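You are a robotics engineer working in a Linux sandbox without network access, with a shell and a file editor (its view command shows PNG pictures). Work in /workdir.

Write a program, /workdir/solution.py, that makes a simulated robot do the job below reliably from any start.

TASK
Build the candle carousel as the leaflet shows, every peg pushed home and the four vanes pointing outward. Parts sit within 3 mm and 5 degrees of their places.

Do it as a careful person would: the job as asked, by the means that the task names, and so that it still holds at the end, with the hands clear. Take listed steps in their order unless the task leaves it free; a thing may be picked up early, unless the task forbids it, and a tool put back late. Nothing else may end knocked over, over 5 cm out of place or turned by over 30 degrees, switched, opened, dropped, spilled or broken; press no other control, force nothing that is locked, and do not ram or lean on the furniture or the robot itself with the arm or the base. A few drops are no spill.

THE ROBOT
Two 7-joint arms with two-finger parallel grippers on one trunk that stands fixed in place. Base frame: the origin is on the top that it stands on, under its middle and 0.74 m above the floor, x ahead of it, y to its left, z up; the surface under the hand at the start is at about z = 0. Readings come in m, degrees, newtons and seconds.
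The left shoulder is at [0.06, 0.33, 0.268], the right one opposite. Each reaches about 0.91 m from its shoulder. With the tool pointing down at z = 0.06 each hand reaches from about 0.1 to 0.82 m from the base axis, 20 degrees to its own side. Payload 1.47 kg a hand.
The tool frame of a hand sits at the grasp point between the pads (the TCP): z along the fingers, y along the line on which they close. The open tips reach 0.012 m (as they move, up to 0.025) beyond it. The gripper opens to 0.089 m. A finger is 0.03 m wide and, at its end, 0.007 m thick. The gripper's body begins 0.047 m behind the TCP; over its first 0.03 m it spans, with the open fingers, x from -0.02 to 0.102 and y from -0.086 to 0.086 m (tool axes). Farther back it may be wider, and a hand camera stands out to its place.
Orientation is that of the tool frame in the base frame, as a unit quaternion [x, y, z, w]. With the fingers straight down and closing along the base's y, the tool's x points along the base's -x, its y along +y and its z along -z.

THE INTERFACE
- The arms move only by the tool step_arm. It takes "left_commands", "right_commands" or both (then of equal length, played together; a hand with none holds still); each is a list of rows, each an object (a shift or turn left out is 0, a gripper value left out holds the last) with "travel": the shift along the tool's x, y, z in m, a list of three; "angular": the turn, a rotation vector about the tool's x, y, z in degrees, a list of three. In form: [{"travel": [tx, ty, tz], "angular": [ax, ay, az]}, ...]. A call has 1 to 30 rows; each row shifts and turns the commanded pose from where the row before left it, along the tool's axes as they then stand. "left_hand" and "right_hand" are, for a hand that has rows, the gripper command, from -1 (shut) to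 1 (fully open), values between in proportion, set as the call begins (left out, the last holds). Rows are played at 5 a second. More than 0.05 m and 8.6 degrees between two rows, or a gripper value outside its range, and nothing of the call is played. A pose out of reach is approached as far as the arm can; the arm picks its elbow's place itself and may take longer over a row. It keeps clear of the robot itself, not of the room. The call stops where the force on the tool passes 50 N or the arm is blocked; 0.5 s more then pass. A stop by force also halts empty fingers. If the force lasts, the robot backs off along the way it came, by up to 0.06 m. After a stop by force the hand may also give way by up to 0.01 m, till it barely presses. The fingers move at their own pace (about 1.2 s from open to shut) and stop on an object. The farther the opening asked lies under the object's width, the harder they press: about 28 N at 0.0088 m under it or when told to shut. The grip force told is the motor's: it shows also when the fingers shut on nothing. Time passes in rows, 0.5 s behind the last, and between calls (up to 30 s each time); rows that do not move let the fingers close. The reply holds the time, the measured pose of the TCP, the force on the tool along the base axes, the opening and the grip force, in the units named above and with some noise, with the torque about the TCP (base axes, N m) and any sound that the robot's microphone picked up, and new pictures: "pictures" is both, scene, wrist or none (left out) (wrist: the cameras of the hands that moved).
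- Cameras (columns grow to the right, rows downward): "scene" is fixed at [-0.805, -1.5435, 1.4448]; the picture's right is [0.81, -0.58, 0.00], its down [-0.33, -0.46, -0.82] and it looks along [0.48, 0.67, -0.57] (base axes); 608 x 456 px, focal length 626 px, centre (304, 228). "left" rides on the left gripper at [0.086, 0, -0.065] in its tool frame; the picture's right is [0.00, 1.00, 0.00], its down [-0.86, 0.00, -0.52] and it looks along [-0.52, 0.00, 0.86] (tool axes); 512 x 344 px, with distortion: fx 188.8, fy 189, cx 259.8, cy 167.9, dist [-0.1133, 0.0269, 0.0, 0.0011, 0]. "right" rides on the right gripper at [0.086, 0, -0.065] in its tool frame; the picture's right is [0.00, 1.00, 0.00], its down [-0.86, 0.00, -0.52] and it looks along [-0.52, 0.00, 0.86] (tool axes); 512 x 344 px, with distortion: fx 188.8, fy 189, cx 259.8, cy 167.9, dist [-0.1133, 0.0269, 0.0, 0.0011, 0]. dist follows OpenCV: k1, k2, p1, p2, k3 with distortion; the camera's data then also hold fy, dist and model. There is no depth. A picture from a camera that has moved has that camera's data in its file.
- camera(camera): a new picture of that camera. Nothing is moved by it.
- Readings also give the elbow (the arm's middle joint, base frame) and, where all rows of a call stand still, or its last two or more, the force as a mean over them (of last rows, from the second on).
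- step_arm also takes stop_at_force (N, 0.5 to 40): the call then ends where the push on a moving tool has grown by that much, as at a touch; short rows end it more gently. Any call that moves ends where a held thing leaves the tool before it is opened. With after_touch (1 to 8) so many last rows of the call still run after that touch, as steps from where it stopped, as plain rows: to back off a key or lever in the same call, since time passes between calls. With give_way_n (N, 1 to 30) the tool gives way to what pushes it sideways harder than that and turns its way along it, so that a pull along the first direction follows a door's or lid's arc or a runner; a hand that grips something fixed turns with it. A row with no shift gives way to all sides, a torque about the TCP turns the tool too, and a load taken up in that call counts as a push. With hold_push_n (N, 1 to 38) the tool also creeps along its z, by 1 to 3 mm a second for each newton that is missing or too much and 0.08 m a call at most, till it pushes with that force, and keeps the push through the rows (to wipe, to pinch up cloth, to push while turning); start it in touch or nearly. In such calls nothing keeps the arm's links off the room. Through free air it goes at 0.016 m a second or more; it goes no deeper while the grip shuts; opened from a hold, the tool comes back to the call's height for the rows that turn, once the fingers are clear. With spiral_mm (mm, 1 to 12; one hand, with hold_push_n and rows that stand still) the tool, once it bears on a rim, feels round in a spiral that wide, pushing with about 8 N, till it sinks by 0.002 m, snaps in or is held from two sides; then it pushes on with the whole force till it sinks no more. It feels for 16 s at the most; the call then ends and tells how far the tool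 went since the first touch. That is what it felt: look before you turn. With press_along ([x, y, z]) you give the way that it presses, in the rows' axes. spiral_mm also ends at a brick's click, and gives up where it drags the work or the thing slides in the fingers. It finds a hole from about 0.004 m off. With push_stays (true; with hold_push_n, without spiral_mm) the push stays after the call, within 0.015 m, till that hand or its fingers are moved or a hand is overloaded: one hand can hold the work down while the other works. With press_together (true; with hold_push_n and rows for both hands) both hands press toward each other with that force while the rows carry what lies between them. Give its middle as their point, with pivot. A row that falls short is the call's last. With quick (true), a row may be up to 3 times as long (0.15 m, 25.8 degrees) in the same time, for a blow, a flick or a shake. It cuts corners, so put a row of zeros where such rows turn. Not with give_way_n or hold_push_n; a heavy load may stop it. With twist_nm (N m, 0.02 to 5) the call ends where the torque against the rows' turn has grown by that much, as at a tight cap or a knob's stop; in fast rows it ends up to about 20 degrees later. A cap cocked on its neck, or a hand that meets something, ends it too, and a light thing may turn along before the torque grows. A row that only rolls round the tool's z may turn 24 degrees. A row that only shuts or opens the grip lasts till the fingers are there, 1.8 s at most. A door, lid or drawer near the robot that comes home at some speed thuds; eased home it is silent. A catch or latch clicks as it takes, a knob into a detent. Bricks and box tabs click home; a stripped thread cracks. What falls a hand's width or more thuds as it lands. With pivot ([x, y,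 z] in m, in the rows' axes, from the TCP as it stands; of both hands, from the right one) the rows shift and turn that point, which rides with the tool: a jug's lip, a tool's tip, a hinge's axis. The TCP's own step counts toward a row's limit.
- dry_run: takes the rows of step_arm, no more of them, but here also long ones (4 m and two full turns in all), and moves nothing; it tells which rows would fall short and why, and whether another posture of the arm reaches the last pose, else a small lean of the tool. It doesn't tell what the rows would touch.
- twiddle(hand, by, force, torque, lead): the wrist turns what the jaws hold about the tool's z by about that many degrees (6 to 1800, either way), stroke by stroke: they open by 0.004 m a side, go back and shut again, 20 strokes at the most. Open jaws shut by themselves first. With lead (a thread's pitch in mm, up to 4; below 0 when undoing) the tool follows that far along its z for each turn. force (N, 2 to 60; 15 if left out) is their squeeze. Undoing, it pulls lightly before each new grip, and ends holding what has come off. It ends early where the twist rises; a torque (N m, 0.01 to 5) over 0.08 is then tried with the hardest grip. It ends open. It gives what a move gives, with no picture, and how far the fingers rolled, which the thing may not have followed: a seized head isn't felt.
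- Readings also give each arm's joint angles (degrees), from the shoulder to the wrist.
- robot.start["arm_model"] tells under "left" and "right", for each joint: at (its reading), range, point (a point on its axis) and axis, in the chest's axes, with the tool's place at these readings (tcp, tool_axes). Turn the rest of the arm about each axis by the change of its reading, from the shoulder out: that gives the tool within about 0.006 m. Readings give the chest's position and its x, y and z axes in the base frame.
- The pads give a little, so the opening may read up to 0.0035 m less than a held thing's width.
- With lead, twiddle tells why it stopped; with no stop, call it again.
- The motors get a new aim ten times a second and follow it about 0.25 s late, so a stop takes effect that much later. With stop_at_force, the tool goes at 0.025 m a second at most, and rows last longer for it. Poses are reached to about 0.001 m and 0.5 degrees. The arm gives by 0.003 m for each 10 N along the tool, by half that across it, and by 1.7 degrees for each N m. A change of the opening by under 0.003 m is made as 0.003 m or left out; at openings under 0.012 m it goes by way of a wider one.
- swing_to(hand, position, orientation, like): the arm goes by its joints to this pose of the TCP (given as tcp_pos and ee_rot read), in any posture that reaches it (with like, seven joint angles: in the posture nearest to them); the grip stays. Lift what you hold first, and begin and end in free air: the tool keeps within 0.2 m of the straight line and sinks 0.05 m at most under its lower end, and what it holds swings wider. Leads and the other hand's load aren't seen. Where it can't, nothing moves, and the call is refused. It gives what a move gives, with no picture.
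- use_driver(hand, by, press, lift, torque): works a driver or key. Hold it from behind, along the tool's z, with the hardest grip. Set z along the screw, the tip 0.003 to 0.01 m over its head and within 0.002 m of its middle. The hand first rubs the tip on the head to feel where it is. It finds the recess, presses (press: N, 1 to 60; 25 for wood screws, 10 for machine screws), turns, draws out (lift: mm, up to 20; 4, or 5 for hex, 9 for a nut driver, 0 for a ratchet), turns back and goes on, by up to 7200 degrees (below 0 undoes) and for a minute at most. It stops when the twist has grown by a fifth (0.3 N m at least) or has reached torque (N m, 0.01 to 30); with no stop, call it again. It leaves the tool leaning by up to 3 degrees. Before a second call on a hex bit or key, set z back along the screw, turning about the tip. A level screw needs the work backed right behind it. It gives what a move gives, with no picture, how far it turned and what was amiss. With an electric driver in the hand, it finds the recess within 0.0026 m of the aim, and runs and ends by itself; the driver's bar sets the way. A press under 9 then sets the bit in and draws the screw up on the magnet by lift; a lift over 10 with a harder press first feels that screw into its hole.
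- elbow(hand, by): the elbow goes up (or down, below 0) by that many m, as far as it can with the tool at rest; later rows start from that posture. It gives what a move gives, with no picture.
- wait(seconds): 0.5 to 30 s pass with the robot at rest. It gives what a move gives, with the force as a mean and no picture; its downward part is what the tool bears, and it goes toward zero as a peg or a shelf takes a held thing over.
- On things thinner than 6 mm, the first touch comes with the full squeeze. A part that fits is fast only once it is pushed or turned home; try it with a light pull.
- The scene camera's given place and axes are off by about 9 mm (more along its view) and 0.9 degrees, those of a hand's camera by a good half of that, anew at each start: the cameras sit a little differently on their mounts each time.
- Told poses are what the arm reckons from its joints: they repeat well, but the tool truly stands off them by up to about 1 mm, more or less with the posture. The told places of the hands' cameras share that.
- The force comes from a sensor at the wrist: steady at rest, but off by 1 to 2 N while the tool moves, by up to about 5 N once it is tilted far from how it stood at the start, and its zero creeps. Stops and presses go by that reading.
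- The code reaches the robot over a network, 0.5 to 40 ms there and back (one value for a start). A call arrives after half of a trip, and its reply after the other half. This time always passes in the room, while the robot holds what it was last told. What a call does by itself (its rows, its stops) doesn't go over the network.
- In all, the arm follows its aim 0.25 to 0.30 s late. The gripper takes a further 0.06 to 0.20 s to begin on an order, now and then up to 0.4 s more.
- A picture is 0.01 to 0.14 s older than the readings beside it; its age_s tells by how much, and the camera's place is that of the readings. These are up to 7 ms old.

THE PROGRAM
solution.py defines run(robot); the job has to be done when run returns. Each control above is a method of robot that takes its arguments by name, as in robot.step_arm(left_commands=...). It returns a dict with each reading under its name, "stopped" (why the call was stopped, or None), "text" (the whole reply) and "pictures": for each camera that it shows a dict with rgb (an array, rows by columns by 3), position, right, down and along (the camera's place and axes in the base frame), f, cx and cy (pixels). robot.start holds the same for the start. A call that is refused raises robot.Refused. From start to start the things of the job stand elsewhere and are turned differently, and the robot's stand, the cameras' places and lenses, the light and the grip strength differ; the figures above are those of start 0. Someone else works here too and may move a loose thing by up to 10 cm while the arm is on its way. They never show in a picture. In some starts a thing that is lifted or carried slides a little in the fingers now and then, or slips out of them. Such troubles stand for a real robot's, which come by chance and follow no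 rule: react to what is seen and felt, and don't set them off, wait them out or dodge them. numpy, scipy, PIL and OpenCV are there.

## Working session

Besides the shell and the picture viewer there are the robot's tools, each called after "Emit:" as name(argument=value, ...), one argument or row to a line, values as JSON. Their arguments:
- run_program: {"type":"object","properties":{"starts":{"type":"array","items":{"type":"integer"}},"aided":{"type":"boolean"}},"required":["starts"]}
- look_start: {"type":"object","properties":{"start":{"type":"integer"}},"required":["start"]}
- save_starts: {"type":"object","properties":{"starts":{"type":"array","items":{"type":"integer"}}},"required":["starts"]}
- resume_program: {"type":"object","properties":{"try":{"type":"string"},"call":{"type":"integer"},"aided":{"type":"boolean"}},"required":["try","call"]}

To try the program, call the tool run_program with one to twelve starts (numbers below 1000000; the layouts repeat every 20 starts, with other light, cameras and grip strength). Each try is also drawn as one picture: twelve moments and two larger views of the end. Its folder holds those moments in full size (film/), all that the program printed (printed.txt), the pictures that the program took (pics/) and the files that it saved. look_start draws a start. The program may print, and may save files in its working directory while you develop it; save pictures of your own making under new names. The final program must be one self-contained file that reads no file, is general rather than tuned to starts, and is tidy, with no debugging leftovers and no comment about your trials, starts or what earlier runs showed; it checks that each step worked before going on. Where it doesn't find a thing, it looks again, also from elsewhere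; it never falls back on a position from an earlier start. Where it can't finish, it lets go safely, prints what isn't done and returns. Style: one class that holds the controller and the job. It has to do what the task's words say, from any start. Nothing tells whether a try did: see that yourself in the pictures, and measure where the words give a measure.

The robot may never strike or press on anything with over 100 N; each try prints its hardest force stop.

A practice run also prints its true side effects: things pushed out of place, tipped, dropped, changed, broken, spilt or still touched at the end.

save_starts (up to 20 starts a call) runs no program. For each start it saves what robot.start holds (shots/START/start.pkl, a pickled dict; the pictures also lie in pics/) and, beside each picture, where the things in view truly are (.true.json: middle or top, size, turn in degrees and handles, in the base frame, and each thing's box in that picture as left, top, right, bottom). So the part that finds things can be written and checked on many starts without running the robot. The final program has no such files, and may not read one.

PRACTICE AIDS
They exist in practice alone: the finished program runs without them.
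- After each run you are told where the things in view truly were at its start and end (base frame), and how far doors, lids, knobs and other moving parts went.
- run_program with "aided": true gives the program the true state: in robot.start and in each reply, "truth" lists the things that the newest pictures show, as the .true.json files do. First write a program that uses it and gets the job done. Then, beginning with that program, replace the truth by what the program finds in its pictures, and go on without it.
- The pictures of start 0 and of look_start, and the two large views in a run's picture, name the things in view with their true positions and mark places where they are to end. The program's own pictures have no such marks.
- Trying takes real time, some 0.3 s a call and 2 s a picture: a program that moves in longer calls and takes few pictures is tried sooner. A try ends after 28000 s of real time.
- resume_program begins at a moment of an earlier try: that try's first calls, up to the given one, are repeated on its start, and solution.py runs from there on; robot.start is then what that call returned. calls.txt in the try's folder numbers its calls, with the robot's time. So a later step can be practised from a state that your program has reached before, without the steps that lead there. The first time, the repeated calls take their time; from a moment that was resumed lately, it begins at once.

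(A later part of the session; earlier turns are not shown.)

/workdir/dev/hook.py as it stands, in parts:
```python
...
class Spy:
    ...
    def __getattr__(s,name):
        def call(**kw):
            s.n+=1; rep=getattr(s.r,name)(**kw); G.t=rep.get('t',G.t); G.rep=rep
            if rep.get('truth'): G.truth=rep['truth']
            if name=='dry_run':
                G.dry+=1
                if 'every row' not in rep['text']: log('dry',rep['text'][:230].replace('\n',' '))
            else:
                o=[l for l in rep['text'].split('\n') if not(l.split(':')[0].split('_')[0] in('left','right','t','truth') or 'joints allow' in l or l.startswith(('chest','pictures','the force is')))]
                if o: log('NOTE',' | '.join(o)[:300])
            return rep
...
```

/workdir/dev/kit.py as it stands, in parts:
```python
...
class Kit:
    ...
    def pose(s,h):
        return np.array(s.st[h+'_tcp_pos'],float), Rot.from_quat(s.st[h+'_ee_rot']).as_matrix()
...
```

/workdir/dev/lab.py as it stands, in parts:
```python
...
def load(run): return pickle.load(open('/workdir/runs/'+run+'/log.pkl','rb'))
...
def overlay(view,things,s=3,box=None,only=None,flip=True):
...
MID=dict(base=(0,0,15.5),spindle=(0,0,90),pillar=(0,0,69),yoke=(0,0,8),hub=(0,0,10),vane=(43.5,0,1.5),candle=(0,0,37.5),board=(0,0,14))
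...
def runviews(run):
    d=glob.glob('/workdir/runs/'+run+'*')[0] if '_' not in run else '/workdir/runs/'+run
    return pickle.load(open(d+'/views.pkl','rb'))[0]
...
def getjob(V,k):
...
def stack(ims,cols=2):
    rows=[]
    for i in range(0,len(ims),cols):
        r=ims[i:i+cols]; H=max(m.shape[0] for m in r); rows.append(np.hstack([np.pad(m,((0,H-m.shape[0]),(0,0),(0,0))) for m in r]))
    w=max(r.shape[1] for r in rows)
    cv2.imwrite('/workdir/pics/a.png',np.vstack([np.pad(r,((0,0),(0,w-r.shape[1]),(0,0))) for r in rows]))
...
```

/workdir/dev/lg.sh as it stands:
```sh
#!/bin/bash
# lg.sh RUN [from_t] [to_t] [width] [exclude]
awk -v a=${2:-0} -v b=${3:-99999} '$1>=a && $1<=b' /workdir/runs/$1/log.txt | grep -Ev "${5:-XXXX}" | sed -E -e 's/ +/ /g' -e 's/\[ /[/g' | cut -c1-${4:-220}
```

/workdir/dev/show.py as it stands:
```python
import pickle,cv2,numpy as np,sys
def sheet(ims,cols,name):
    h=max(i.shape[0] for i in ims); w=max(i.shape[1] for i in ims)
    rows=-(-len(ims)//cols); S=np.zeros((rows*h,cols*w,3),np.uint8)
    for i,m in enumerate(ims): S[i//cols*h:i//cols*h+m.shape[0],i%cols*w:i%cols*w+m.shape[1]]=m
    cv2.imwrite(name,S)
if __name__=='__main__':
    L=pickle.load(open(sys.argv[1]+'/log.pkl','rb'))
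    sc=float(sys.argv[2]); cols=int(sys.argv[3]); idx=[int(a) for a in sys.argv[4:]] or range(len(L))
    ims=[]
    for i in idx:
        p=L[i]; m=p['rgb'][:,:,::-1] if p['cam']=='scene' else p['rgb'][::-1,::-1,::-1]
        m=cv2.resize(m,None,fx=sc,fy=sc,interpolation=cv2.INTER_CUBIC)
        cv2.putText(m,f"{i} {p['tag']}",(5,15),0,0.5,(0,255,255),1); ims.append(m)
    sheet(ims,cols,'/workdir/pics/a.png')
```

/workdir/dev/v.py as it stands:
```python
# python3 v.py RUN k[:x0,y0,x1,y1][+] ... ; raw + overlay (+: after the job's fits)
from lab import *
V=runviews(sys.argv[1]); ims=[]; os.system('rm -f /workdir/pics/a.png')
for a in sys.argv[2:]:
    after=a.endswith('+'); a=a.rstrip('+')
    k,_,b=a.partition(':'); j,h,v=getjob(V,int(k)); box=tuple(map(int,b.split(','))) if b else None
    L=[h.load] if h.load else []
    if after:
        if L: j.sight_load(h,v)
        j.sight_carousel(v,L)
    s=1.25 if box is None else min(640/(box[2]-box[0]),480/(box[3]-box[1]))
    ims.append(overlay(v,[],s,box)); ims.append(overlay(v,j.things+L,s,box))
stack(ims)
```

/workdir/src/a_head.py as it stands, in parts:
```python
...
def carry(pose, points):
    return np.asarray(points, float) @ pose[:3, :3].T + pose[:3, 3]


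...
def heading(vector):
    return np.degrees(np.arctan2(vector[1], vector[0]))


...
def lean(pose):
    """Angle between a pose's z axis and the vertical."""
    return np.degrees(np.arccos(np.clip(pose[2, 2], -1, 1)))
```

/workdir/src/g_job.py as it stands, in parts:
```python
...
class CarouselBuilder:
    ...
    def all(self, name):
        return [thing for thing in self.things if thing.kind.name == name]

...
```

```bash
cd /workdir && bash dev/lg.sh 021_start200 820 1100 2600 "HOME|mounts"; echo; bash dev/lg.sh 021_start200 1250 1460 260 "mounts"
```

```text
 820.9 67.0 look 51 right [253 -45 291] yaw -135 tilt 1
 820.9 67.6 sight base [276 -24 28] yaw 90 tilt 0.2 err [0.6 1.2 -0.1] true -90/0.0 sc 0.56 n 205 c 0.90 ; spindle [274 -24 118] yaw -119 tilt 1.1 err [-0.0 1.4 0.4] true -119/1.0 sc 0.77 n 58 c 0.86 ; hub [273 -24 194] yaw 46 tilt 1.2 err [0.6 0.9 0.7] true 135/2.0 sc 0.78 n 169 c 0.94
 820.9 67.8 seated vane [229 -68 202] yaw -134 tilt 4.1 err [-0.8 0.2 0.1] true -135/4.0 sc 0.75 n 95 c 0.93
 820.9 67.8 == pick vane call 564
 826.8 68.1 plan ('right', '[395 -220 57] yaw -90 tilt 3', 'site', [11.0, 0.0, 6.0], 'w', 12, 30, 'ho', 0, 'cost 8.4') dry 69
 835.1 68.2 residual [2.4 0.3]
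 837.4 68.2 look 52 right [396 -220 118] yaw -90 tilt 3
 847.8 68.6 took w 12.2 F [-0.2 -0.1 -0.3]
 851.3 68.7 == deliver right call 584
 852.1 68.7 look 53 right [394 -221 118] yaw -91 tilt 6
 852.1 68.9 load vane [394 -251 89] yaw -91 tilt 6.4 err [-0.7 2.2 2.4] true -91/6.0 sc 0.66 n 35 c 0.91 moved [0.2 -0.1 -2.4 0.2 0.8 -0.1]
 852.1 69.0 seat [292 -44 231] yaw -45 tilt 2 cost 4.5
 858.3 69.1 look 54 right [293 -44 258] yaw -45 tilt 2
 858.3 69.4 load vane [316 -67 233] yaw -45 tilt 1.2 err [-1.5 2.1 1.9] true -45/2.0 sc 0.62 n 39 c 0.92 moved [-0.0 -0.1 0.0 0.0 0.0 -0.0]
 858.3 70.0 sight base [274 -24 28] yaw 90 tilt 0.2 err [-0.6 1.3 0.2] true -90/0.0 sc 0.64 n 143 c 0.90 ; spindle [273 -23 119] yaw -118 tilt 0.9 err [-0.8 1.7 0.7] true -119/1.0 sc 0.84 n 35 c 0.86 ; hub [272 -23 194] yaw 45 tilt 0.5 err [0.4 1.6 0.7] true 135/2.0 sc 0.64 n 181 c 0.94
 929.7 70.2 feed False (-0.6,-0.6,16.3|-0.2,0.0,2.0) (0.0,0.1,16.3|-0.2,0.1,2.9) (0.0,-0.2,16.3|-0.5,0.0,4.5) (0.0,-0.2,16.2|-0.4,-0.0,4.5) (-0.2,-0.8,16.0|-0.7,-0.0,6.3) (-0.1,-0.1,16.0|-0.7,0.1,6.3) [6:-0.1,-0.1] (0.5,-0.2,16.1|-1.0,0.0,8.1) (0.0,0.6,16.1|-0.7,0.2,4.6) (2.2,0.1,16.5|-0.3,0.1,1.6) [6:1.6,-0.1] (2.2,0.6,16.6|-0.3,-0.0,1.4) (1.4,0.7,16.3|-0.5,-0.0,4.3) [8:2.1,-0.1] (2.2,-0.5,16.8|-0.3,0.1,3.0) [1:0.8,-0.0] (0.5,-0.4,16.7|-0.4,0.1,3.0) [4:1.9,0.4] (1.8,0.0,16.7|-0.6,0.1,3.5) [6:1.1,0.7] (1.5,0.2,16.8|-0.3,0.1,3.4) [4:1.4,-0.6] (1.4,-1.1,16.8|-0.2,0.0,3.0) [4:2.1,-0.4] (2.1,-1.1,16.9|-0.4,-0.1,3.5)
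 932.6 70.2 look 55 right [293 -44 257] yaw -45 tilt 1
 932.6 70.5 load vane [316 -67 232] yaw -45 tilt 0.7 err [-0.8 1.8 2.9] true -45/1.0 sc 0.65 n 40 c 0.91 moved [-0.0 0.1 -0.1 -0.0 -0.0 0.1]
 932.6 71.1 sight base [275 -24 28] yaw 90 tilt 0.2 err [-0.4 1.3 0.1] true -90/0.0 sc 0.63 n 140 c 0.90 ; spindle [271 -24 119] yaw -105 tilt 2.5 err [-0.3 1.2 0.6] true -119/3.0 sc 0.33 n 44 c 0.86 ; hub [268 -24 194] yaw 44 tilt 1.9 err [0.0 1.5 0.6] true 134/3.0 sc 0.64 n 186 c 0.94
 935.2 71.2 look 56 right [287 -45 256] yaw -46 tilt 2
 935.2 71.4 load vane [311 -68 231] yaw -46 tilt 1.9 err [-1.0 1.7 2.8] true -46/1.0 sc 0.68 n 36 c 0.92 moved [0.0 0.0 0.1 0.0 0.1 -0.0]
 935.2 72.0 sight base [274 -24 28] yaw 90 tilt 0.2 err [-0.6 1.4 0.3] true -90/0.0 sc 0.64 n 142 c 0.90 ; spindle [271 -24 119] yaw -102 tilt 2.5 err [-0.4 1.1 0.7] true -119/3.0 sc 0.63 n 46 c 0.86 ; hub [268 -24 194] yaw 44 tilt 1.9 err [-0.2 1.8 0.8] true 134/3.0 sc 0.64 n 174 c 0.94
1051.5 72.2 feed False (-0.2,-0.5,16.3|-0.1,-0.0,2.6) (-0.6,0.6,16.3|-0.1,0.0,2.9) (0.3,-0.2,16.1|-0.3,0.0,4.8) (0.2,-0.4,16.0|-0.5,0.0,4.7) (-1.0,0.1,16.0|-0.4,0.0,4.6) (0.5,-0.1,16.3|-0.5,-0.1,5.0) (-0.3,-0.0,16.0|-0.5,-0.0,6.2) [8:-0.3,-0.0] (-0.3,-0.7,15.9|-0.8,-0.0,8.1) (0.0,-0.1,16.0|-0.5,0.1,3.1) [3:1.4,0.2] (1.4,-0.1,16.1|-0.1,-0.0,1.7) [3:2.6,0.3] (2.2,-0.8,16.3|-0.1,0.0,2.4) [5:0.2,-0.1] (0.6,-0.0,16.4|0.0,-0.1,1.1) [4:2.6,0.8] (3.0,0.6,16.1|-0.2,-0.1,2.4) [2:0.3,0.8] (0.4,0.7,16.5|-0.1,-0.1,2.2) [3:0.4,-0.7] (0.5,-0.8,16.2|-0.1,-0.1,2.4) [4:2.6,-0.3] (2.7,-0.4,16.2|-0.2,-0.1,2.5) [8:2.0,1.3] (2.0,1.3,16.2|-0.3,-0.2,3.2) [4:0.7,1.0] (0.8,0.3,16.2|-0.2,0.2,3.4) [3:1.0,-0.8] (0.5,-1.3,16.2|-0.2,0.1,3.3) [7:2.1,-1.0] (2.3,-1.0,16.2|-0.2,0.2,2.1) [5:1.6,1.3] (1.6,1.2,16.2|-0.1,0.0,1.9) [5:1.7,-1.2] (1.7,-0.8,16.3|-0.2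,-0.2,1.2)
1054.4 72.3 look 57 right [287 -46 257] yaw -46 tilt 2
1054.4 72.5 load vane [311 -69 232] yaw -46 tilt 2.1 err [-1.3 1.4 2.2] true -46/2.0 sc 0.66 n 39 c 0.92 moved [-0.1 0.1 -0.1 -0.0 -0.0 0.1]
1054.4 73.1 sight base [274 -24 28] yaw 90 tilt 0.2 err [-0.6 1.3 0.2] true -90/0.0 sc 0.60 n 142 c 0.90 ; spindle [271 -25 119] yaw -100 tilt 2.7 err [-0.5 1.2 0.6] true -120/3.0 sc 0.55 n 48 c 0.86 ; hub [268 -26 194] yaw 40 tilt 2.3 err [0.6 1.3 0.6] true 130/3.0 sc 0.62 n 180 c 0.94
1057.0 73.2 look 58 right [284 -49 256] yaw -51 tilt 2
1057.0 73.4 load vane [306 -73 230] yaw -51 tilt 2.2 err [-0.9 1.8 2.3] true -51/2.0 sc 0.64 n 40 c 0.91 moved [0.1 -0.0 0.0 0.0 -0.0 0.0]
1057.0 74.0 sight base [275 -23 28] yaw 90 tilt 0.2 err [-0.5 1.5 0.1] true -90/0.0 sc 0.64 n 135 c 0.90 ; spindle [271 -24 119] yaw -102 tilt 2.4 err [-0.0 1.7 0.5] true -120/3.0 sc 0.56 n 45 c 0.86 ; hub [268 -25 194] yaw 40 tilt 2.3 err [0.6 1.6 0.6] true 130/3.0 sc 0.62 n 172 c 0.94
1093.2 74.0 feed True (0.1,-0.1,16.4|-0.3,-0.2,2.2) (0.1,-0.2,16.5|-0.3,-0.1,2.9) (-0.1,-0.5,16.4|-0.5,-0.1,4.6) (0.3,-0.3,16.3|-0.8,-0.1,6.5) (-0.8,-0.3,16.0|-0.6,-0.0,6.3) (-0.4,0.1,16.0|-0.7,-0.1,6.7) (-0.4,0.1,16.0|-0.7,-0.1,6.7) (0.6,0.7,16.1|-0.9,-0.1,6.7) [8:0.6,0.7] (0.6,-0.2,16.1|-0.9,0.0,8.5) (1.0,0.3,16.1|-0.9,-0.0,4.9) (1.6,0.1,16.2|-0.1,0.0,1.1) [3:1.8,0.1] (1.6,0.4,16.2|-0.3,-0.1,2.5) [1:3.5,0.5] (3.6,0.4,2.5|-0.1,-0.2,0.9) (3.4,0.4,2.3|-0.4,-0.2,2.6) (3.3,0.0,2.2|-0.5,-0.1,4.5) (3.4,-0.0,2.3|-0.3,-0.1,2.8)
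1099.0 74.1 look 59 right [280 -48 292] yaw -50 tilt 2
1099.0 74.7 sight base [274 -24 28] yaw 90 tilt 0.2 err [-0.7 1.4 0.1] true -90/0.0 sc 0.62 n 131 c 0.90 ; spindle [270 -24 119] yaw -122 tilt 2.6 err [-0.7 1.0 0.5] true -121/3.0 sc 0.65 n 38 c 0.86 ; hub [268 -24 194] yaw 38 tilt 2.2 err [-0.3 1.5 0.6] true 128/3.0 sc 0.69 n 117 c 0.94
1099.0 74.8 seated vane [305 -74 204] yaw -53 tilt 3.3 err [0.5 0.3 -0.2] true -52/3.0 sc 0.81 n 99 c 0.93
1099.0 74.8 == pick vane call 799

1255.1 89.4 feed True [3:-0.1,0.1] (-0.4,0.1,14.1|-0.2,-0.2,2.2) [3:1.0,-0.1] (0.9,0.1,0.3|-0.1,-0.2,2.1) (0.9,0.5,0.3|-0.2,-0.3,3.9) (0.9,0.6,0.3|-0.1,-0.1,2.3)
1260.9 89.4 look 71 left [285 -6 294] yaw 38 tilt 3
1260.9 90.0 sight base [274 -24 28] yaw 90 tilt 0.1 err [-0.6 1.3 -0.1] true -90/0.0 sc 0.69 n 128 c 0.77 ; spindle [270 -24 118] yaw -122 tilt 2.7 err [-0.7 1.0 0.3] true -121/3.0 sc 0.70 n 36 c 0.86 ; hub [267 -24 194] yaw 39 tilt 3.4 err [-0.9 2.3 0.6] true
1260.9 90.1 seated vane [315 14 205] yaw 38 tilt 0.8 err [0.1 1.9 0.1] true 38/2.0 sc 0.81 n 102 c 0.94
1260.9 90.1 survey
1265.8 90.2 look 72 left [296 170 270] yaw -0 tilt 15
1270.1 90.3 look 73 left [301 67 270] yaw 90 tilt 15
1274.5 90.3 look 74 left [265 201 270] yaw -180 tilt 15
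1278.9 90.4 look 75 left [331 164 270] yaw -90 tilt 15
1295.1 90.5 look 76 right [295 -168 270] yaw -0 tilt 15
1300.4 90.5 look 77 right [298 -66 270] yaw -90 tilt 15
1304.8 90.6 look 78 right [262 -200 270] yaw 180 tilt 15
1309.2 90.7 look 79 right [328 -163 271] yaw 90 tilt 14
1309.2 102.7 board [290 -24 14] yaw -0 tilt 0.0 err [-0.3 1.0 0.0] true -90/0.0 sc 0.84 n 5879 c -1.00 
1309.2 102.7 base [275 -24 28] yaw 90 tilt 0.2 err [-0.3 1.0 0.3] true -90/0.0 sc 0.67 n 1614 c 0.79 
1309.2 102.7 spindle [271 -25 118] yaw -121 tilt 2.7 err [-0.2 0.4 0.4] true -121/3.0 sc 0.70 n 466 c 0.86 HOME
1309.2 102.7 pillar [272 -74 99] yaw 0 tilt 2.2 err [0.1 1.0 1.2] true -89/2.0 sc 0.76 n 178 c 0.95 HOME
1309.2 102.7 pillar [272 26 99] yaw 105 tilt 2.4 err [-0.9 1.2 0.9] true 15/2.0 sc 0.72 n 171 c 0.93 HOME
1309.2 102.7 yoke [269 -24 163] yaw -90 tilt 2.5 err [-0.7 1.0 1.5] true -90/2.0 sc 0.75 n 593 c 0.96 HOME
1309.2 102.7 candle [222 -68 67] yaw 105 tilt 0.4 err [-0.7 1.2 1.5] true 1/0.0 sc 0.89 n 92 c 0.88 HOME
1309.2 102.7 candle [327 19 67] yaw 120 tilt 0.3 err [-0.1 0.4 1.3] true 30/0.0 sc 0.80 n 93 c 0.88 HOME
1309.2 102.7 candle [222 19 67] yaw -135 tilt 0.3 err [-0.8 1.4 1.1] true 135/0.0 sc 0.90 n 136 c 0.92 HOME
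1309.2 102.7 candle [327 -68 68] yaw 30 tilt 0.5 err [-0.1 1.1 1.6] true -60/0.0 sc 0.81 n 189 c 0.89 HOME
1309.2 102.7 hub [268 -24 194] yaw 39 tilt 3.3 err [-0.4 2.1 0.7] true 128/3.0 sc 0.52 n 403 c 0.94 HOME
1309.2 102.7 vane [229 23 202] yaw 128 tilt 5.0 err [-0.5 0.7 1.3] true 128/5.0 sc 0.75 n 748 c 0.95 HOME
1309.2 102.7 vane [220 -62 201] yaw -141 tilt 5.0 err [-0.5 1.7 0.3] true -141/5.0 sc 0.54 n 592 c 0.93 HOME
1309.2 102.7 vane [305 -72 206] yaw -52 tilt 3.4 err [-0.4 1.2 1.1] true -51/2.0 sc 0.77 n 679 c 0.93 HOME
1309.2 102.7 vane [314 13 206] yaw 38 tilt 1.8 err [-0.7 1.2 0.9] true 38/2.0 sc 0.63 n 750 c 0.94 
1309.2 102.7 == pick vane call 1030
1328.5 103.0 plan ('left', '[293 -2 233] yaw 38 tilt 15', 'site', [11.0, 0.0, 6.0], 'w', 12, 30, 'ho', 0, 'cost 9.3') dry 197
1337.9 103.1 look 80 left [306 10 291] yaw 38 tilt 15
1346.3 103.9 took w 12.2 F [0.2 -0.1 0.2]
1349.8 103.9 == deliver left call 1049
1350.6 103.9 look 81 left [293 -1 294] yaw 38 tilt 16
1350.6 104.5 load vane [314 14 268] yaw 38 tilt 1.6 err [0.3 1.4 2.7] true 39/3.0 sc 0.51 n 15 c 0.93 moved [0.1 0.2 -0.5 -0.0 -1.8 0.2]
1350.6 104.5 seat [294 -1 233] yaw 38 tilt 15 cost 2.5
1354.1 104.6 look 82 left [293 -1 259] yaw 38 tilt 15
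1354.1 104.9 load vane [315 14 234] yaw 39 tilt 3.4 err [-0.2 1.4 2.8] true 39/4.0 sc 0.47 n 23 c 0.93 moved [-0.0 0.0 0.0 -0.0 -0.0 0.0]
1354.1 105.6 sight base [275 -24 28] yaw 90 tilt 0.2 err [-0.4 1.2 0.4] true -90/0.0 sc 0.57 n 121 c 0.79 ; spindle [269 -24 119] yaw -120 tilt 3.8 err [-6.3 1.2 0.7] true -121/0.0 sc 0.16 n 9 c 0.86 ; hub [270 -24 194] yaw 37 tilt 0.2 err [0.9 2.5 -24.1] true
1356.9 105.7 look 83 left [298 -2 257] yaw 38 tilt 17
1356.9 106.3 load vane [319 14 236] yaw 38 tilt 10.5 err [-0.0 1.4 6.6] true 38/2.0 sc 0.80 n 19 c 0.94 moved [-0.6 -0.0 1.3 0.0 -10.3 -0.0]
1356.9 107.0 sight base [275 -24 28] yaw 90 tilt 0.2 err [-0.1 1.3 0.4] true -90/0.0 sc 0.50 n 120 c 0.79 ; spindle [267 -24 119] yaw -120 tilt 5.1 err [-9.0 1.0 0.6] true -121/0.0 sc 0.18 n 11 c 0.86 ; hub [274 -21 194] yaw 37 tilt 0.6 err [3.4 3.6 -24.0] tru
1360.2 107.0 look 84 left [307 2 257] yaw 37 tilt 28
1360.2 107.7 load vane [324 16 230] yaw 37 tilt 0.7 err [1.2 2.6 6.2] true 37/12.0 sc 0.91 n 13 c 0.96 moved [-0.2 0.1 0.4 0.0 -0.0 0.1]
1360.2 108.3 sight base [275 -24 28] yaw 90 tilt 0.2 err [-0.0 1.2 0.2] true -90/0.0 sc 0.46 n 93 c 0.79 ; spindle [267 -24 118] yaw -120 tilt 5.4 err [-8.5 0.7 0.3] true -121/0.0 sc 0.12 n 5 c 0.86 ; hub [274 -19 194] yaw 38 tilt 1.6 err [-0.4 5.4 -30.2] true
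1388.0 108.4 feed False (-0.1,1.0,18.2|-0.1,0.1,4.4) (-0.1,0.7,17.9|-0.2,0.0,6.6) (-0.2,0.8,16.7|-0.2,0.1,8.0) (-0.3,0.8,16.5|-0.2,0.1,7.9) (0.1,-0.4,15.3|-0.2,0.0,8.2) (0.1,-0.4,15.1|-0.2,0.1,7.8) (0.0,-0.3,14.9|-0.2,0.1,7.1) (0.3,0.4,14.8|-0.1,0.1,7.2) [8:0.
1390.4 108.4 residual [3.5 0.5]
1392.1 108.5 look 85 left [305 7 257] yaw 38 tilt 27
1392.1 109.7 load vane [318 16 222] yaw 38 tilt 29.2 err [0.1 1.4 3.3] true 38/29.0 sc 0.58 n 51 c 0.89 moved [2.8 0.0 -6.7 0.1 29.3 -0.3]
1392.1 110.0 !! sight_carousel RuntimeError('the base is not where it was')
1394.6 110.0 survey
1407.0 110.1 look 86 right [245 -106 270] yaw -45 tilt 15
1411.4 110.2 look 87 right [252 -196 270] yaw -135 tilt 15
1415.6 110.2 look 88 right [324 -62 270] yaw 145 tilt 15
1420.5 110.3 look 89 right [251 -197 271] yaw 70 tilt 15
1420.5 115.4 unconvincing yoke [270 -24 162] yaw -94 tilt 2.8 err [-4.6 1.7 1.0] true -90/0.0 sc 0.36 n 306 c 0.74
1420.5 125.5 unconvincing vane [340 -437 51] yaw 174 tilt 112.0 err [-19.1 -708.1 -310.4] true -50/5.0 sc 0.36 n 233 c 0.69
1420.5 125.5 board [290 -24 14] yaw -0 tilt 0.0 err [-0.3 1.1 0.0] true -90/0.0 sc 0.83 n 2936 c -1.00 
1420.5 125.5 base [275 -24 28] yaw 90 tilt 0.4 err [-0.2 1.3 0.2] true -90/0.0 sc 0.66 n 741 c 0.83 
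1420.5 125.5 spindle [271 -23 118] yaw -123 tilt 2.9 err [-3.6 2.3 0.5] true -122/0.0 sc 0.26 n 214 c 0.86 HOME
1420.5 125.5 pillar [274 -74 99] yaw -0 tilt 0.3 err [-0.6 0.8 1.2] true -89/0.0 sc 0.33 n 76 c 0.95 HOME
1420.5 125.5 pillar [274 26 98] yaw 104 tilt 0.6 err [-0.8 1.3 0.3] true 13/0.0 sc 0.41 n 69 c 0.93 HOME
1420.5 125.5 candle [222 -68 67] yaw 105 tilt 0.4 err [-0.9 1.4 1.3] true 1/0.0 sc 0.88 n 44 c 0.88 HOME
1420.5 125.5 candle [327 20 67] yaw 120 tilt 0.3 err [-0.1 0.9 1.3] true 30/0.0 sc 0.88 n 45 c 0.88 HOME
1420.5 125.5 candle [222 20 67] yaw -135 tilt 0.2 err [-0.7 1.8 1.2] true 135/0.0 sc 0.88 n 66 c 0.92 HOME
1420.5 125.5 candle [327 -68 67] yaw 30 tilt 0.4 err [-0.0 1.4 1.4] true -60/0.0 sc 0.79 n 56 c 0.89 HOME
1420.5 125.5 == deliver left call 1098
1443.5 125.6 set_down
1450.8 125.9 NOTE stopped in row 13 (left hand): the force on the tool changed by as much as was asked; the commanded pose now lies on the row's line, as far along as the tool got
1454.2 125.9 !! deliver RuntimeError('the vane had to be put down')
1457.1 125.9 survey
```

```bash
cd /workdir/dev && timeout 200 python3 v.py 021_start200 52:170,60,350,230 53:170,100,350,260 54:170,100,350,260+ && timeout 100 python3 - <<'E'
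from lab import *
V=runviews('021_start200')
for k in (52,53):
    j,h,v=getjob(V,k)
    for t in j.all('vane'): print(k,t.home,t.pose[:3,3],heading(t.pose[:3,0]),lean(t.pose),carry(t.pose,MID['vane']))
    print([ (x['centre'],x['yaw'],x['tilt']) for x in V[k]['truth'] if 'vane' in x['name']])
    if h.load: print('load',carry(h.pose@h.load.pose,MID['vane']),(h.pose@h.load.pose)[:3,3])
E
```

```text
52 False [ 394.63 -208.03   28.32] -90.13773514540634 2.73813757689438 [ 394.53 -251.55   27.74]
52 False [  14.32 -212.05    6.32] 21.602055030929176 75.5989207055551 [  53.91 -194.81   11.73]
52 True [259.49 -11.51 203.34] 135.7680969731991 4.134011825108612 [228.29  18.81 201.92]
52 True [259.73 -36.79 203.34] -134.4883337396413 4.105127383644879 [229.21 -67.79 202.08]
[([0.055, -0.196, 0.012], 22.0, 77), ([0.229, 0.018, 0.202], 135.0, 4), ([0.23, -0.068, 0.202], -135.0, 4), ([0.395, -0.253, 0.027], -90.0, 6)]
53 False [  14.32 -212.05    6.32] 21.602055030929176 75.5989207055551 [  53.91 -194.81   11.73]
53 True [259.49 -11.51 203.34] 135.7680969731991 4.134011825108612 [228.29  18.81 201.92]
53 True [259.73 -36.79 203.34] -134.4883337396413 4.105127383644879 [229.21 -67.79 202.08]
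[([0.055, -0.196, 0.012], 22.0, 77), ([0.229, 0.018, 0.202], 135.0, 4), ([0.229, -0.068, 0.202], -135.0, 4), ([0.395, -0.253, 0.087], -91.0, 6)]
load [ 394.43 -250.79   87.43] [ 394.96 -207.35   90.16]
```

View /workdir/pics/a.png

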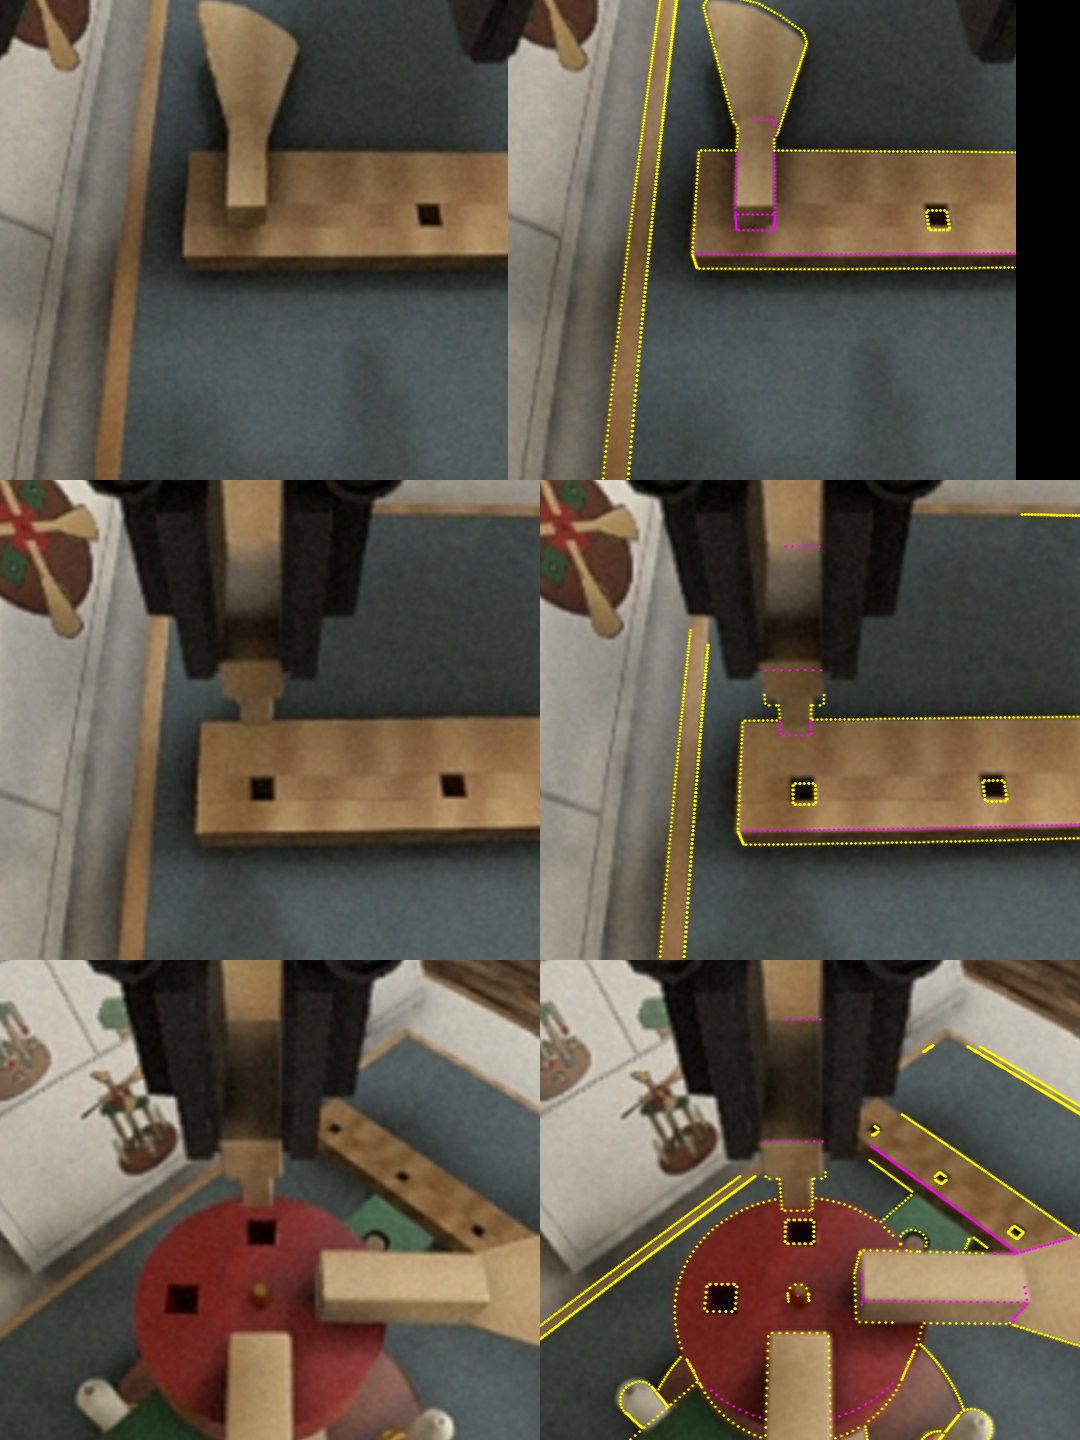

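```bash
cd /workdir && bash dev/lg.sh 021_start200 1099 1165 330 "HOME|mounts|look" | awk '!/ dry /|| n++<4' | head -14; echo ---- 202; cat runs/021_start202/printed.txt | cut -c1-250; grep -E "==|!!|NOTE" runs/021_start202/log.txt | cut -c1-230 | tail -22
```

```text
1099.0 74.7 sight base [274 -24 28] yaw 90 tilt 0.2 err [-0.7 1.4 0.1] true -90/0.0 sc 0.62 n 131 c 0.90 ; spindle [270 -24 119] yaw -122 tilt 2.6 err [-0.7 1.0 0.5] true -121/3.0 sc 0.65 n 38 c 0.86 ; hub [268 -24 194] yaw 38 tilt 2.2 err [-0.3 1.5 0.6] true 128/3.0 sc 0.69 n 117 c 0.94
1099.0 74.8 seated vane [305 -74 204] yaw -53 tilt 3.3 err [0.5 0.3 -0.2] true -52/3.0 sc 0.81 n 99 c 0.93
1099.0 74.8 == pick vane call 799
1104.3 75.4 plan ('right', '[93 -196 39] yaw -138 tilt 45', 'site', [72.0, -10.0, 1.0], 'w', 1.6, 19.6, 'ho', 1, 'cost 50.9') dry 77
1127.0 75.9 took w 2.6 F [-0.1 0.2 -0.2]
1130.5 75.9 == deliver right call 823
1131.3 76.1 load vane [55 -196 71] yaw 20 tilt 75.9 err [-0.3 0.2 0.5] true 21/77.0 sc 0.78 n 42 c 0.74 moved [0.0 0.4 -0.1 -0.0 0.0 0.3]
1131.3 76.6 dry right hand would fall short: row 1 (row 1: the arm would meet the robot's body; short by 0.149 m and 0.0 degrees; another posture of the arm reaches the last pose)
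1131.3 76.6 dry right hand would fall short: row 1 (row 1: the arm would meet the robot's body; short by 0.209 m and 0.0 degrees; another posture of the arm reaches the last pose)
1131.3 76.7 dry right hand would fall short: row 1 (row 1: the arm would meet the robot's body; short by 0.149 m and 0.0 degrees; another posture of the arm reaches the last pose)
1131.3 80.1 meeting None
1131.3 80.1 !! deliver RuntimeError('the hands cannot meet over the vane')
1138.5 80.1 NOTE right hand out of reach, approached as far as the arm can: row 8 (row 8: the arm would meet the robot's body; short by 0.011 m and 0.0 degrees)
1138.5 80.1 residual [79.9 0.0]
---- 202
Setback: the left hand was stopped: stopped in row 2 (left hand): the arm was blocked (hand on something outside); the commanded pose is now the measured one.
Setback: no vane is in sight that a hand can take.
Setback: the left hand was stopped: stopped in row 2 (left hand): the arm was blocked (hand on something outside); the commanded pose is now the measured one.
Setback: no hub is in sight that a hand can take.
Setback: no spindle is in sight that a hand can take.
Not done: spindle, yoke, hub, vane.
1171.9 116.6    NOTE hardest press of base, trunk or arm so far: 58 N | stops so far: 2
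1175.6 116.6   NOTE hardest press of base, trunk or arm so far: 58 N | stops so far: 2
1176.5 116.6   NOTE hardest press of base, trunk or arm so far: 58 N | stops so far: 2
1177.3 116.7    NOTE hardest press of base, trunk or arm so far: 58 N | stops so far: 2
1180.9 116.7   NOTE hardest press of base, trunk or arm so far: 58 N | stops so far: 2
1181.7 116.7    NOTE hardest press of base, trunk or arm so far: 58 N | stops so far: 2
1183.5 116.8   NOTE hardest press of base, trunk or arm so far: 58 N | stops so far: 2
1188.3 116.8   NOTE hardest press of base, trunk or arm so far: 58 N | stops so far: 2
1192.9 116.8   NOTE hardest press of base, trunk or arm so far: 58 N | stops so far: 2
1194.6 116.8   NOTE hardest press of base, trunk or arm so far: 58 N | stops so far: 2
1195.4 116.8    NOTE hardest press of base, trunk or arm so far: 58 N | stops so far: 2
1199.0 116.9   NOTE hardest press of base, trunk or arm so far: 58 N | stops so far: 2
1199.8 116.9    NOTE hardest press of base, trunk or arm so far: 58 N | stops so far: 2
1203.4 116.9   NOTE hardest press of base, trunk or arm so far: 58 N | stops so far: 2
1204.4 116.9   NOTE hardest press of base, trunk or arm so far: 58 N | stops so far: 2
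1205.1 116.9    NOTE hardest press of base, trunk or arm so far: 58 N | stops so far: 2
1208.7 117.0   NOTE hardest press of base, trunk or arm so far: 58 N | stops so far: 2
1209.5 117.0    NOTE hardest press of base, trunk or arm so far: 58 N | stops so far: 2
1209.5 148.2  == pick spindle call 779
1241.3 148.2   NOTE hardest press of base, trunk or arm so far: 58 N | stops so far: 2
1246.0 148.2   NOTE hardest press of base, trunk or arm so far: 58 N | stops so far: 2
1246.0 148.2  !! pick RuntimeError('no spindle is in sight that a hand can take')
```

```bash
cd /workdir && echo ---- 209; cat runs/021_start209/printed.txt | cut -c1-200; grep -E "==|!!|NOTE|plan" runs/021_start209/log.txt | cut -c1-230 | tail -22; echo ---- 212;  cat runs/021_start212/printed.txt | cut -c1-200; grep -E "==|!!|NOTE" runs/021_start212/log.txt | cut -c1-150 | tail -32
```

```text
---- 209
Setback: the right hand was stopped: stopped in row 8 (right hand): the force on the tool changed by as much as was asked; the commanded pose now lies on the row's line, as far along as the tool got.
Setback: the right hand was stopped: stopped in row 8 (right hand): the force on the tool changed by as much as was asked; the commanded pose now lies on the row's line, as far along as the tool got.
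Setback: the right hand was stopped: stopped in row 7 (right hand): the force on the tool changed by as much as was asked; the commanded pose now lies on the row's line, as far along as the tool got.
Setback: the right hand was stopped: stopped in row 7 (right hand): the force on the tool changed by as much as was asked; the commanded pose now lies on the row's line, as far along as the tool got.
Setback: the right hand was stopped: stopped in row 8 (right hand): the force on the tool changed by as much as was asked; the commanded pose now lies on the row's line, as far along as the tool got.
Not done: vane.
 759.4  64.5   plan ('right', '[ 385 -170   57] yaw -90 tilt 2', 'site', [11.0, 0.0, 6.0], 'w', 12, 30, 'ho', 0, 'cost 15.7') dry 73
 783.5  65.4  == deliver right call 566
 823.5  68.6  == pick vane call 599
 829.8  69.2   plan ('right', '[ 177 -175   38] yaw -105 tilt 31', 'site', [11.0, 0.0, 6.0], 'w', 12, 20, 'ho', 0, 'cost 22.3') dry 78
 846.4  69.7     NOTE stopped in row 8 (right hand): the force on the tool changed by as much as was asked; the commanded pose now lies on the row's line, as far along as the tool got
 846.4  69.7    !! take RuntimeError("the right hand was stopped: stopped in row 8 (right hand): the force on the tool changed by as much as was asked; the commanded pose now lies on the row's line, as far along as the tool got")
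 900.9  81.4  == pick vane call 639
 919.6  81.9   plan ('right', '[ 177 -175   37] yaw -105 tilt 31', 'site', [11.0, 0.0, 6.0], 'w', 12, 20, 'ho', 0, 'cost 22.6') dry 81
 936.0  82.4     NOTE stopped in row 8 (right hand): the force on the tool changed by as much as was asked; the commanded pose now lies on the row's line, as far along as the tool got
 936.0  82.4    !! take RuntimeError("the right hand was stopped: stopped in row 8 (right hand): the force on the tool changed by as much as was asked; the commanded pose now lies on the row's line, as far along as the tool got")
 995.4  94.3  == pick vane call 680
1013.3  94.9   plan ('right', '[ 176 -174   35] yaw -105 tilt 31', 'site', [11.0, 0.0, 6.0], 'w', 12, 24, 'ho', 0, 'cost 25.2') dry 86
1033.9  95.4     NOTE stopped in row 7 (right hand): the force on the tool changed by as much as was asked; the commanded pose now lies on the row's line, as far along as the tool got
1033.9  95.4    !! take RuntimeError("the right hand was stopped: stopped in row 7 (right hand): the force on the tool changed by as much as was asked; the commanded pose now lies on the row's line, as far along as the tool got")
1091.4 106.5  == pick vane call 727
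1108.6 107.1   plan ('right', '[ 176 -174   35] yaw -106 tilt 32', 'site', [11.0, 0.0, 6.0], 'w', 12, 24, 'ho', 0, 'cost 25.4') dry 91
1125.0 107.5     NOTE stopped in row 7 (right hand): the force on the tool changed by as much as was asked; the commanded pose now lies on the row's line, as far along as the tool got
1125.0 107.5    !! take RuntimeError("the right hand was stopped: stopped in row 7 (right hand): the force on the tool changed by as much as was asked; the commanded pose now lies on the row's line, as far along as the tool got")
1185.3 119.1  == pick vane call 770
1202.7 119.7   plan ('right', '[ 177 -174   37] yaw -105 tilt 31', 'site', [11.0, 0.0, 6.0], 'w', 12, 20, 'ho', 0, 'cost 27.4') dry 95
1219.2 120.2     NOTE stopped in row 8 (right hand): the force on the tool changed by as much as was asked; the commanded pose now lies on the row's line, as far along as the tool got
1219.2 120.2    !! take RuntimeError("the right hand was stopped: stopped in row 8 (right hand): the force on the tool changed by as much as was asked; the commanded pose now lies on the row's line, as far along as the tool got")
---- 212
Setback: the yoke is not seen in the fingers.
Setback: the yoke is not seen in the fingers.
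Setback: the yoke is not seen in the fingers.
Setback: the yoke had to be put down.
Setback: the vane is not where it was.
Not done: vane.
  51.9  34.1  == pick spindle call 26
 108.8  34.8  == deliver left call 43
 134.8  36.3  == pick pillar call 65
 161.1  37.3  == deliver left call 81
 193.8  39.4  == pick pillar call 106
 223.0  40.6  == deliver left call 128
 252.1  42.3  == pick yoke call 151
 283.1  43.3  == deliver left call 176
 283.9  44.3   !! sight_load RuntimeError('the yoke is not seen in the fingers')
 312.7  53.0  == deliver left call 189
 329.8  53.6   !! sight_load RuntimeError('the yoke is not seen in the fingers')
 350.5  59.7  == deliver left call 202
 363.4  60.5   !! sight_load RuntimeError('the yoke is not seen in the fingers')
 384.4  66.1  == deliver left call 216
 426.2  66.6  !! deliver RuntimeError('the yoke had to be put down')
 479.2  79.0  == pick yoke call 263
 521.5  79.7  == deliver left call 285
 601.3  81.5  == pick candle call 352
 641.0  89.6  == deliver left call 375
 674.6  91.2  == pick candle call 401
 705.9  95.4  == deliver left call 420
 738.0  97.1  == pick candle call 446
 771.0 100.6  == deliver left call 467
 805.3 103.0  == pick candle call 492
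 835.9 106.0  == deliver left call 508
 869.6 108.1  == pick hub call 534
 901.2 111.6  == deliver right call 556
 942.0 113.7  == pick vane call 588
 962.2 115.4    !! take RuntimeError('the vane is not where it was')
```

```bash
cd /workdir && sed -i "s/or 'joints allow' in l or/or 'joints allow' in l or l.startswith('hardest press') or/" dev/hook.py && sed -i 's/| sed -E/| grep -v "NOTE hardest" | sed -E/' dev/lg.sh; grep -E "==|!!|NOTE|plan|meeting" runs/021_start202/log.txt | grep -v "NOTE hardest"| cut -c1-250 | awk '$1>740' | head -24; echo ---; bash dev/lg.sh 021_start209 823 847 250 "HOME|mounts"; echo ---;  bash dev/lg.sh 021_start212 252 330 250 "HOME|mounts|candle|vane|hub" | head -20; echo; bash dev/lg.sh 021_start212 942 970 250 "HOME|mounts"
```

```text
 761.3  57.6  == pick vane call 535
 767.8  58.2   plan ('right', '[ 386 -171   57] yaw -90 tilt 3', 'site', [11.0, 0.0, 6.0], 'w', 12, 30, 'ho', 0, 'cost 13.9') dry 68
 791.8  59.3  == deliver right call 559
 828.4  61.6  == pick vane call 589
 834.4  62.0   plan ('right', '[ 446 -171   57] yaw -90 tilt 3', 'site', [11.0, 0.0, 6.0], 'w', 12, 30, 'ho', 0, 'cost 9.3') dry 74
 858.6  63.0  == deliver right call 611
 899.5  65.2  == pick vane call 644
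 905.3  67.6   plan ('left', '[ 176 -193   40] yaw 154 tilt 48', 'site', [11.0, 0.0, 6.0], 'w', 12, 20, 'ho', 2, 'cost 78.9') dry 83
 916.6  67.6     NOTE the left wrist leant on something, up to 11 N
 918.4  67.6     NOTE the left wrist leant on something, up to 10 N
 919.1  67.7      NOTE the left wrist leant on something, up to 9 N
 921.3  68.0     NOTE the left wrist leant on something, up to 10 N
 923.4  68.0     NOTE the left wrist leant on something, up to 59 N | hardest press of base, trunk or arm so far: 58 N | stops so far: 1 | stopped in row 2 (left hand): the arm was blocked (hand on something outside); the commanded pose is now the me
 923.4  68.0    !! take RuntimeError('the left hand was stopped: stopped in row 2 (left hand): the arm was blocked (hand on something outside); the commanded pose is now the measured one')
 975.8  80.1  == pick vane call 686
 994.1  80.5   plan None dry 83
 994.1  80.5  !! pick RuntimeError('no vane is in sight that a hand can take')
1044.1  92.5  == pick vane call 711
1063.1  96.9   plan ('left', '[ 176 -193   39] yaw 155 tilt 49', 'site', [11.0, 0.0, 6.0], 'w', 12, 20, 'ho', 2, 'cost 82.9') dry 92
1075.8  97.0     NOTE the left wrist leant on something, up to 9 N | hardest press of base, trunk or arm so far: 58 N | stops so far: 1
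1077.5  97.0     NOTE the left wrist leant on something, up to 11 N | hardest press of base, trunk or arm so far: 58 N | stops so far: 1
1078.3  97.0      NOTE the left wrist leant on something, up to 8 N | hardest press of base, trunk or arm so far: 58 N | stops so far: 1
1080.4  97.3     NOTE the left wrist leant on something, up to 9 N | hardest press of base, trunk or arm so far: 58 N | stops so far: 1
1082.7  97.3     NOTE the left wrist leant on something, up to 60 N | hardest press of base, trunk or arm so far: 58 N | stops so far: 2 | stopped in row 2 (left hand): the arm was blocked (hand on something outside); the commanded pose is now the me
---
 823.5 67.9 look 55 right [314 -33 292] yaw -42 tilt 1
 823.5 68.4 sight base [292 -14 28] yaw -91 tilt 0.1 err [-0.6 0.5 0.2] true 89/0.0 sc 0.58 n 140 c 0.86 ; spindle [293 -13 119] yaw -31 tilt 0.2 err [-0.5 0.8 0.7] true 89/0.0 sc 0.81 n 29 c 0.83 ; hub [293 -13 194] yaw 139 tilt 1.4 err [0.0 0.8 1.0
 823.5 68.6 seated vane [340 -53 202] yaw -40 tilt 3.2 err [0.7 -0.4 -0.6] true -41/3.0 sc 0.75 n 93 c 0.94
 823.5 68.6 == pick vane call 599
 828.9 68.7 residual [2.2 0.5]
 829.8 69.2 plan ('right', '[177 -175 38] yaw -105 tilt 31', 'site', [11.0, 0.0, 6.0], 'w', 12, 20, 'ho', 0, 'cost 22.3') dry 78
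 839.9 69.3 look 56 right [202 -192 88] yaw -105 tilt 31
 846.4 69.7 NOTE stopped in row 8 (right hand): the force on the tool changed by as much as was asked; the commanded pose now lies on the row's line, as far along as the tool got
 846.4 69.7 !! take RuntimeError("the right hand was stopped: stopped in row 8 (right hand): the force on the tool changed by as much as was asked; the commanded pose now lies on the row's line, as far along as the tool got")
---
 252.1 41.9 look 19 left [329 93 205] yaw -105 tilt 15
 252.1 42.1 sight base [325 24 28] yaw 90 tilt 0.1 err [-0.3 -0.7 0.4] true -90/0.0 sc 0.63 n 358 c 0.87 ; spindle [325 25 119] yaw 30 tilt 0.7 err [-0.1 0.4 0.9] true 150/0.0 sc 0.69 n 178 c 0.84
 252.1 42.3 seated pillar [325 74 99] yaw 90 tilt 0.0 err [-0.0 -0.7 0.8] true 0/0.0 sc 0.74 n 100 c 0.93
 252.1 42.3 == pick yoke call 151
 260.0 43.1 plan ('left', '[464 143 41] yaw -86 tilt 1', 'site', [0, 0, 8], 'w', 24, 42, 'ho', 0, 'cost 10.5') dry 26
 272.1 43.2 look 20 left [464 143 102] yaw -86 tilt 1
 279.6 43.3 took w 24.4 F [0.3 -0.4 0.5]
 283.1 43.3 == deliver left call 176
 283.9 43.4 look 21 left [464 143 102] yaw -86 tilt 1
 283.9 44.3 !! sight_load RuntimeError('the yoke is not seen in the fingers')
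 288.4 44.3 survey
 298.0 44.3 residual [2.4 0.4]
 300.3 44.3 look 22 right [246 -109 269] yaw -45 tilt 15
 304.6 44.4 look 23 right [253 -198 270] yaw -135 tilt 15
 308.8 44.4 look 24 right [326 -64 270] yaw 145 tilt 15
 312.7 44.5 look 25 right [253 -199 269] yaw 70 tilt 15
 312.7 53.0 board [340 24 14] yaw -0 tilt 0.0 err [-0.3 -1.1 0.0] true -90/0.0 sc 0.81 n 3228 c -1.00 
 312.7 53.0 base [325 24 28] yaw 90 tilt 0.4 err [-0.3 -0.8 -0.1] true -90/0.0 sc 0.75 n 1163 c 0.87 
 312.7 53.0 == deliver left call 189
 329.8 53.0 look 26 left [298 339 390] yaw 130 tilt 0

 942.0 113.1 look 67 right [324 24 278] yaw -135 tilt 1
 942.0 113.4 sight base [325 24 28] yaw 90 tilt 0.2 err [0.1 -1.3 0.2] true -90/0.0 sc 0.61 n 249 c 0.84 ; spindle [325 24 119] yaw 29 tilt 0.3 err [-0.4 -1.3 0.7] true 149/0.0 sc 0.72 n 81 c 0.84
 942.0 113.7 seated hub [325 23 194] yaw 135 tilt 0.3 err [0.2 -1.6 1.1] true 135/0.0 sc 0.88 n 215 c 0.93
 942.0 113.7 == pick vane call 588
 947.1 115.0 plan ('right', '[276 -108 45] yaw 32 tilt 53', 'site', [72.0, -10.0, 1.0], 'w', 1.6, 13.6, 'ho', 1, 'cost 61.9') dry 81
 962.2 115.1 look 68 right [234 -81 79] yaw 32 tilt 53
 962.2 115.4 unconvincing vane [322 -115 24] yaw -180 tilt 78.1 err [-2.1 -0.3 0.2] true -180/77.0 sc 0.53 n 45 c 0.52
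 962.2 115.4 unconvincing vane [324 -116 24] yaw -180 tilt 76.1 err [-0.2 -0.7 -0.1] true -180/77.0 sc 0.53 n 45 c 0.54
 962.2 115.4 !! take RuntimeError('the vane is not where it was')
```

```bash
cd /workdir/dev && timeout 100 python3 - <<'E'
from lab import *
ims=[]
for run,k,box in (('021_start209',56,(140,40,400,250)),('021_start212',21,(100,60,420,300)),('021_start212',68,(140,40,400,250))):
    V=runviews(run); j,h,v=getjob(V,k); L=[h.load] if h.load else []
    s=min(640/(box[2]-box[0]),480/(box[3]-box[1]))
    ims+= [overlay(v,[],s,box),overlay(v,j.things+L,s,box)]
    print([(x['name'],x['centre'],x['yaw'],x['tilt']) for x in V[k]['truth'] if 'vane' in x['name'] or 'yoke' in x['name']])
stack(ims)
E
ls ../runs/021_start202/film | head -20
```

```text
[('yoke bar', [0.293, -0.014, 0.161], -91.0, 0), ('wooden vane', [0.157, -0.198, 0.007], -105.0, 33), ('wooden vane', [0.247, 0.026, 0.203], 139.0, 2), ('wooden vane', [0.339, -0.053, 0.203], -41.0, 3), ('wooden vane', [0.445, -0.203, 0.027], -90.0, 6)]
[('yoke bar', [0.456, 0.217, 0.08], 98.0, 0), ('wooden vane', [0.18, -0.245, 0.018], 139.0, 83), ('wooden vane', [0.324, -0.115, 0.024], -180.0, 77), ('wooden vane', [0.385, -0.203, 0.027], -90.0, 6), ('wooden vane', [0.445, -0.203, 0.027], -90.0, 6)]
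[('yoke bar', [0.326, 0.025, 0.161], -90.0, 0), ('wooden vane', [0.18, -0.245, 0.018], 139.0, 83), ('wooden vane', [0.324, -0.115, 0.024], -180.0, 77), ('wooden vane', [0.385, -0.203, 0.027], -90.0, 6), ('wooden vane', [0.445, -0.203, 0.027], -90.0, 6)]
00_0s.png
01_40s.png
02_97s.png
03_155s.png
04_218s.png
05_300s.png
06_415s.png
07_575s.png
08_750s.png
09_927s.png
10_1098s.png
11_1246s.png
```

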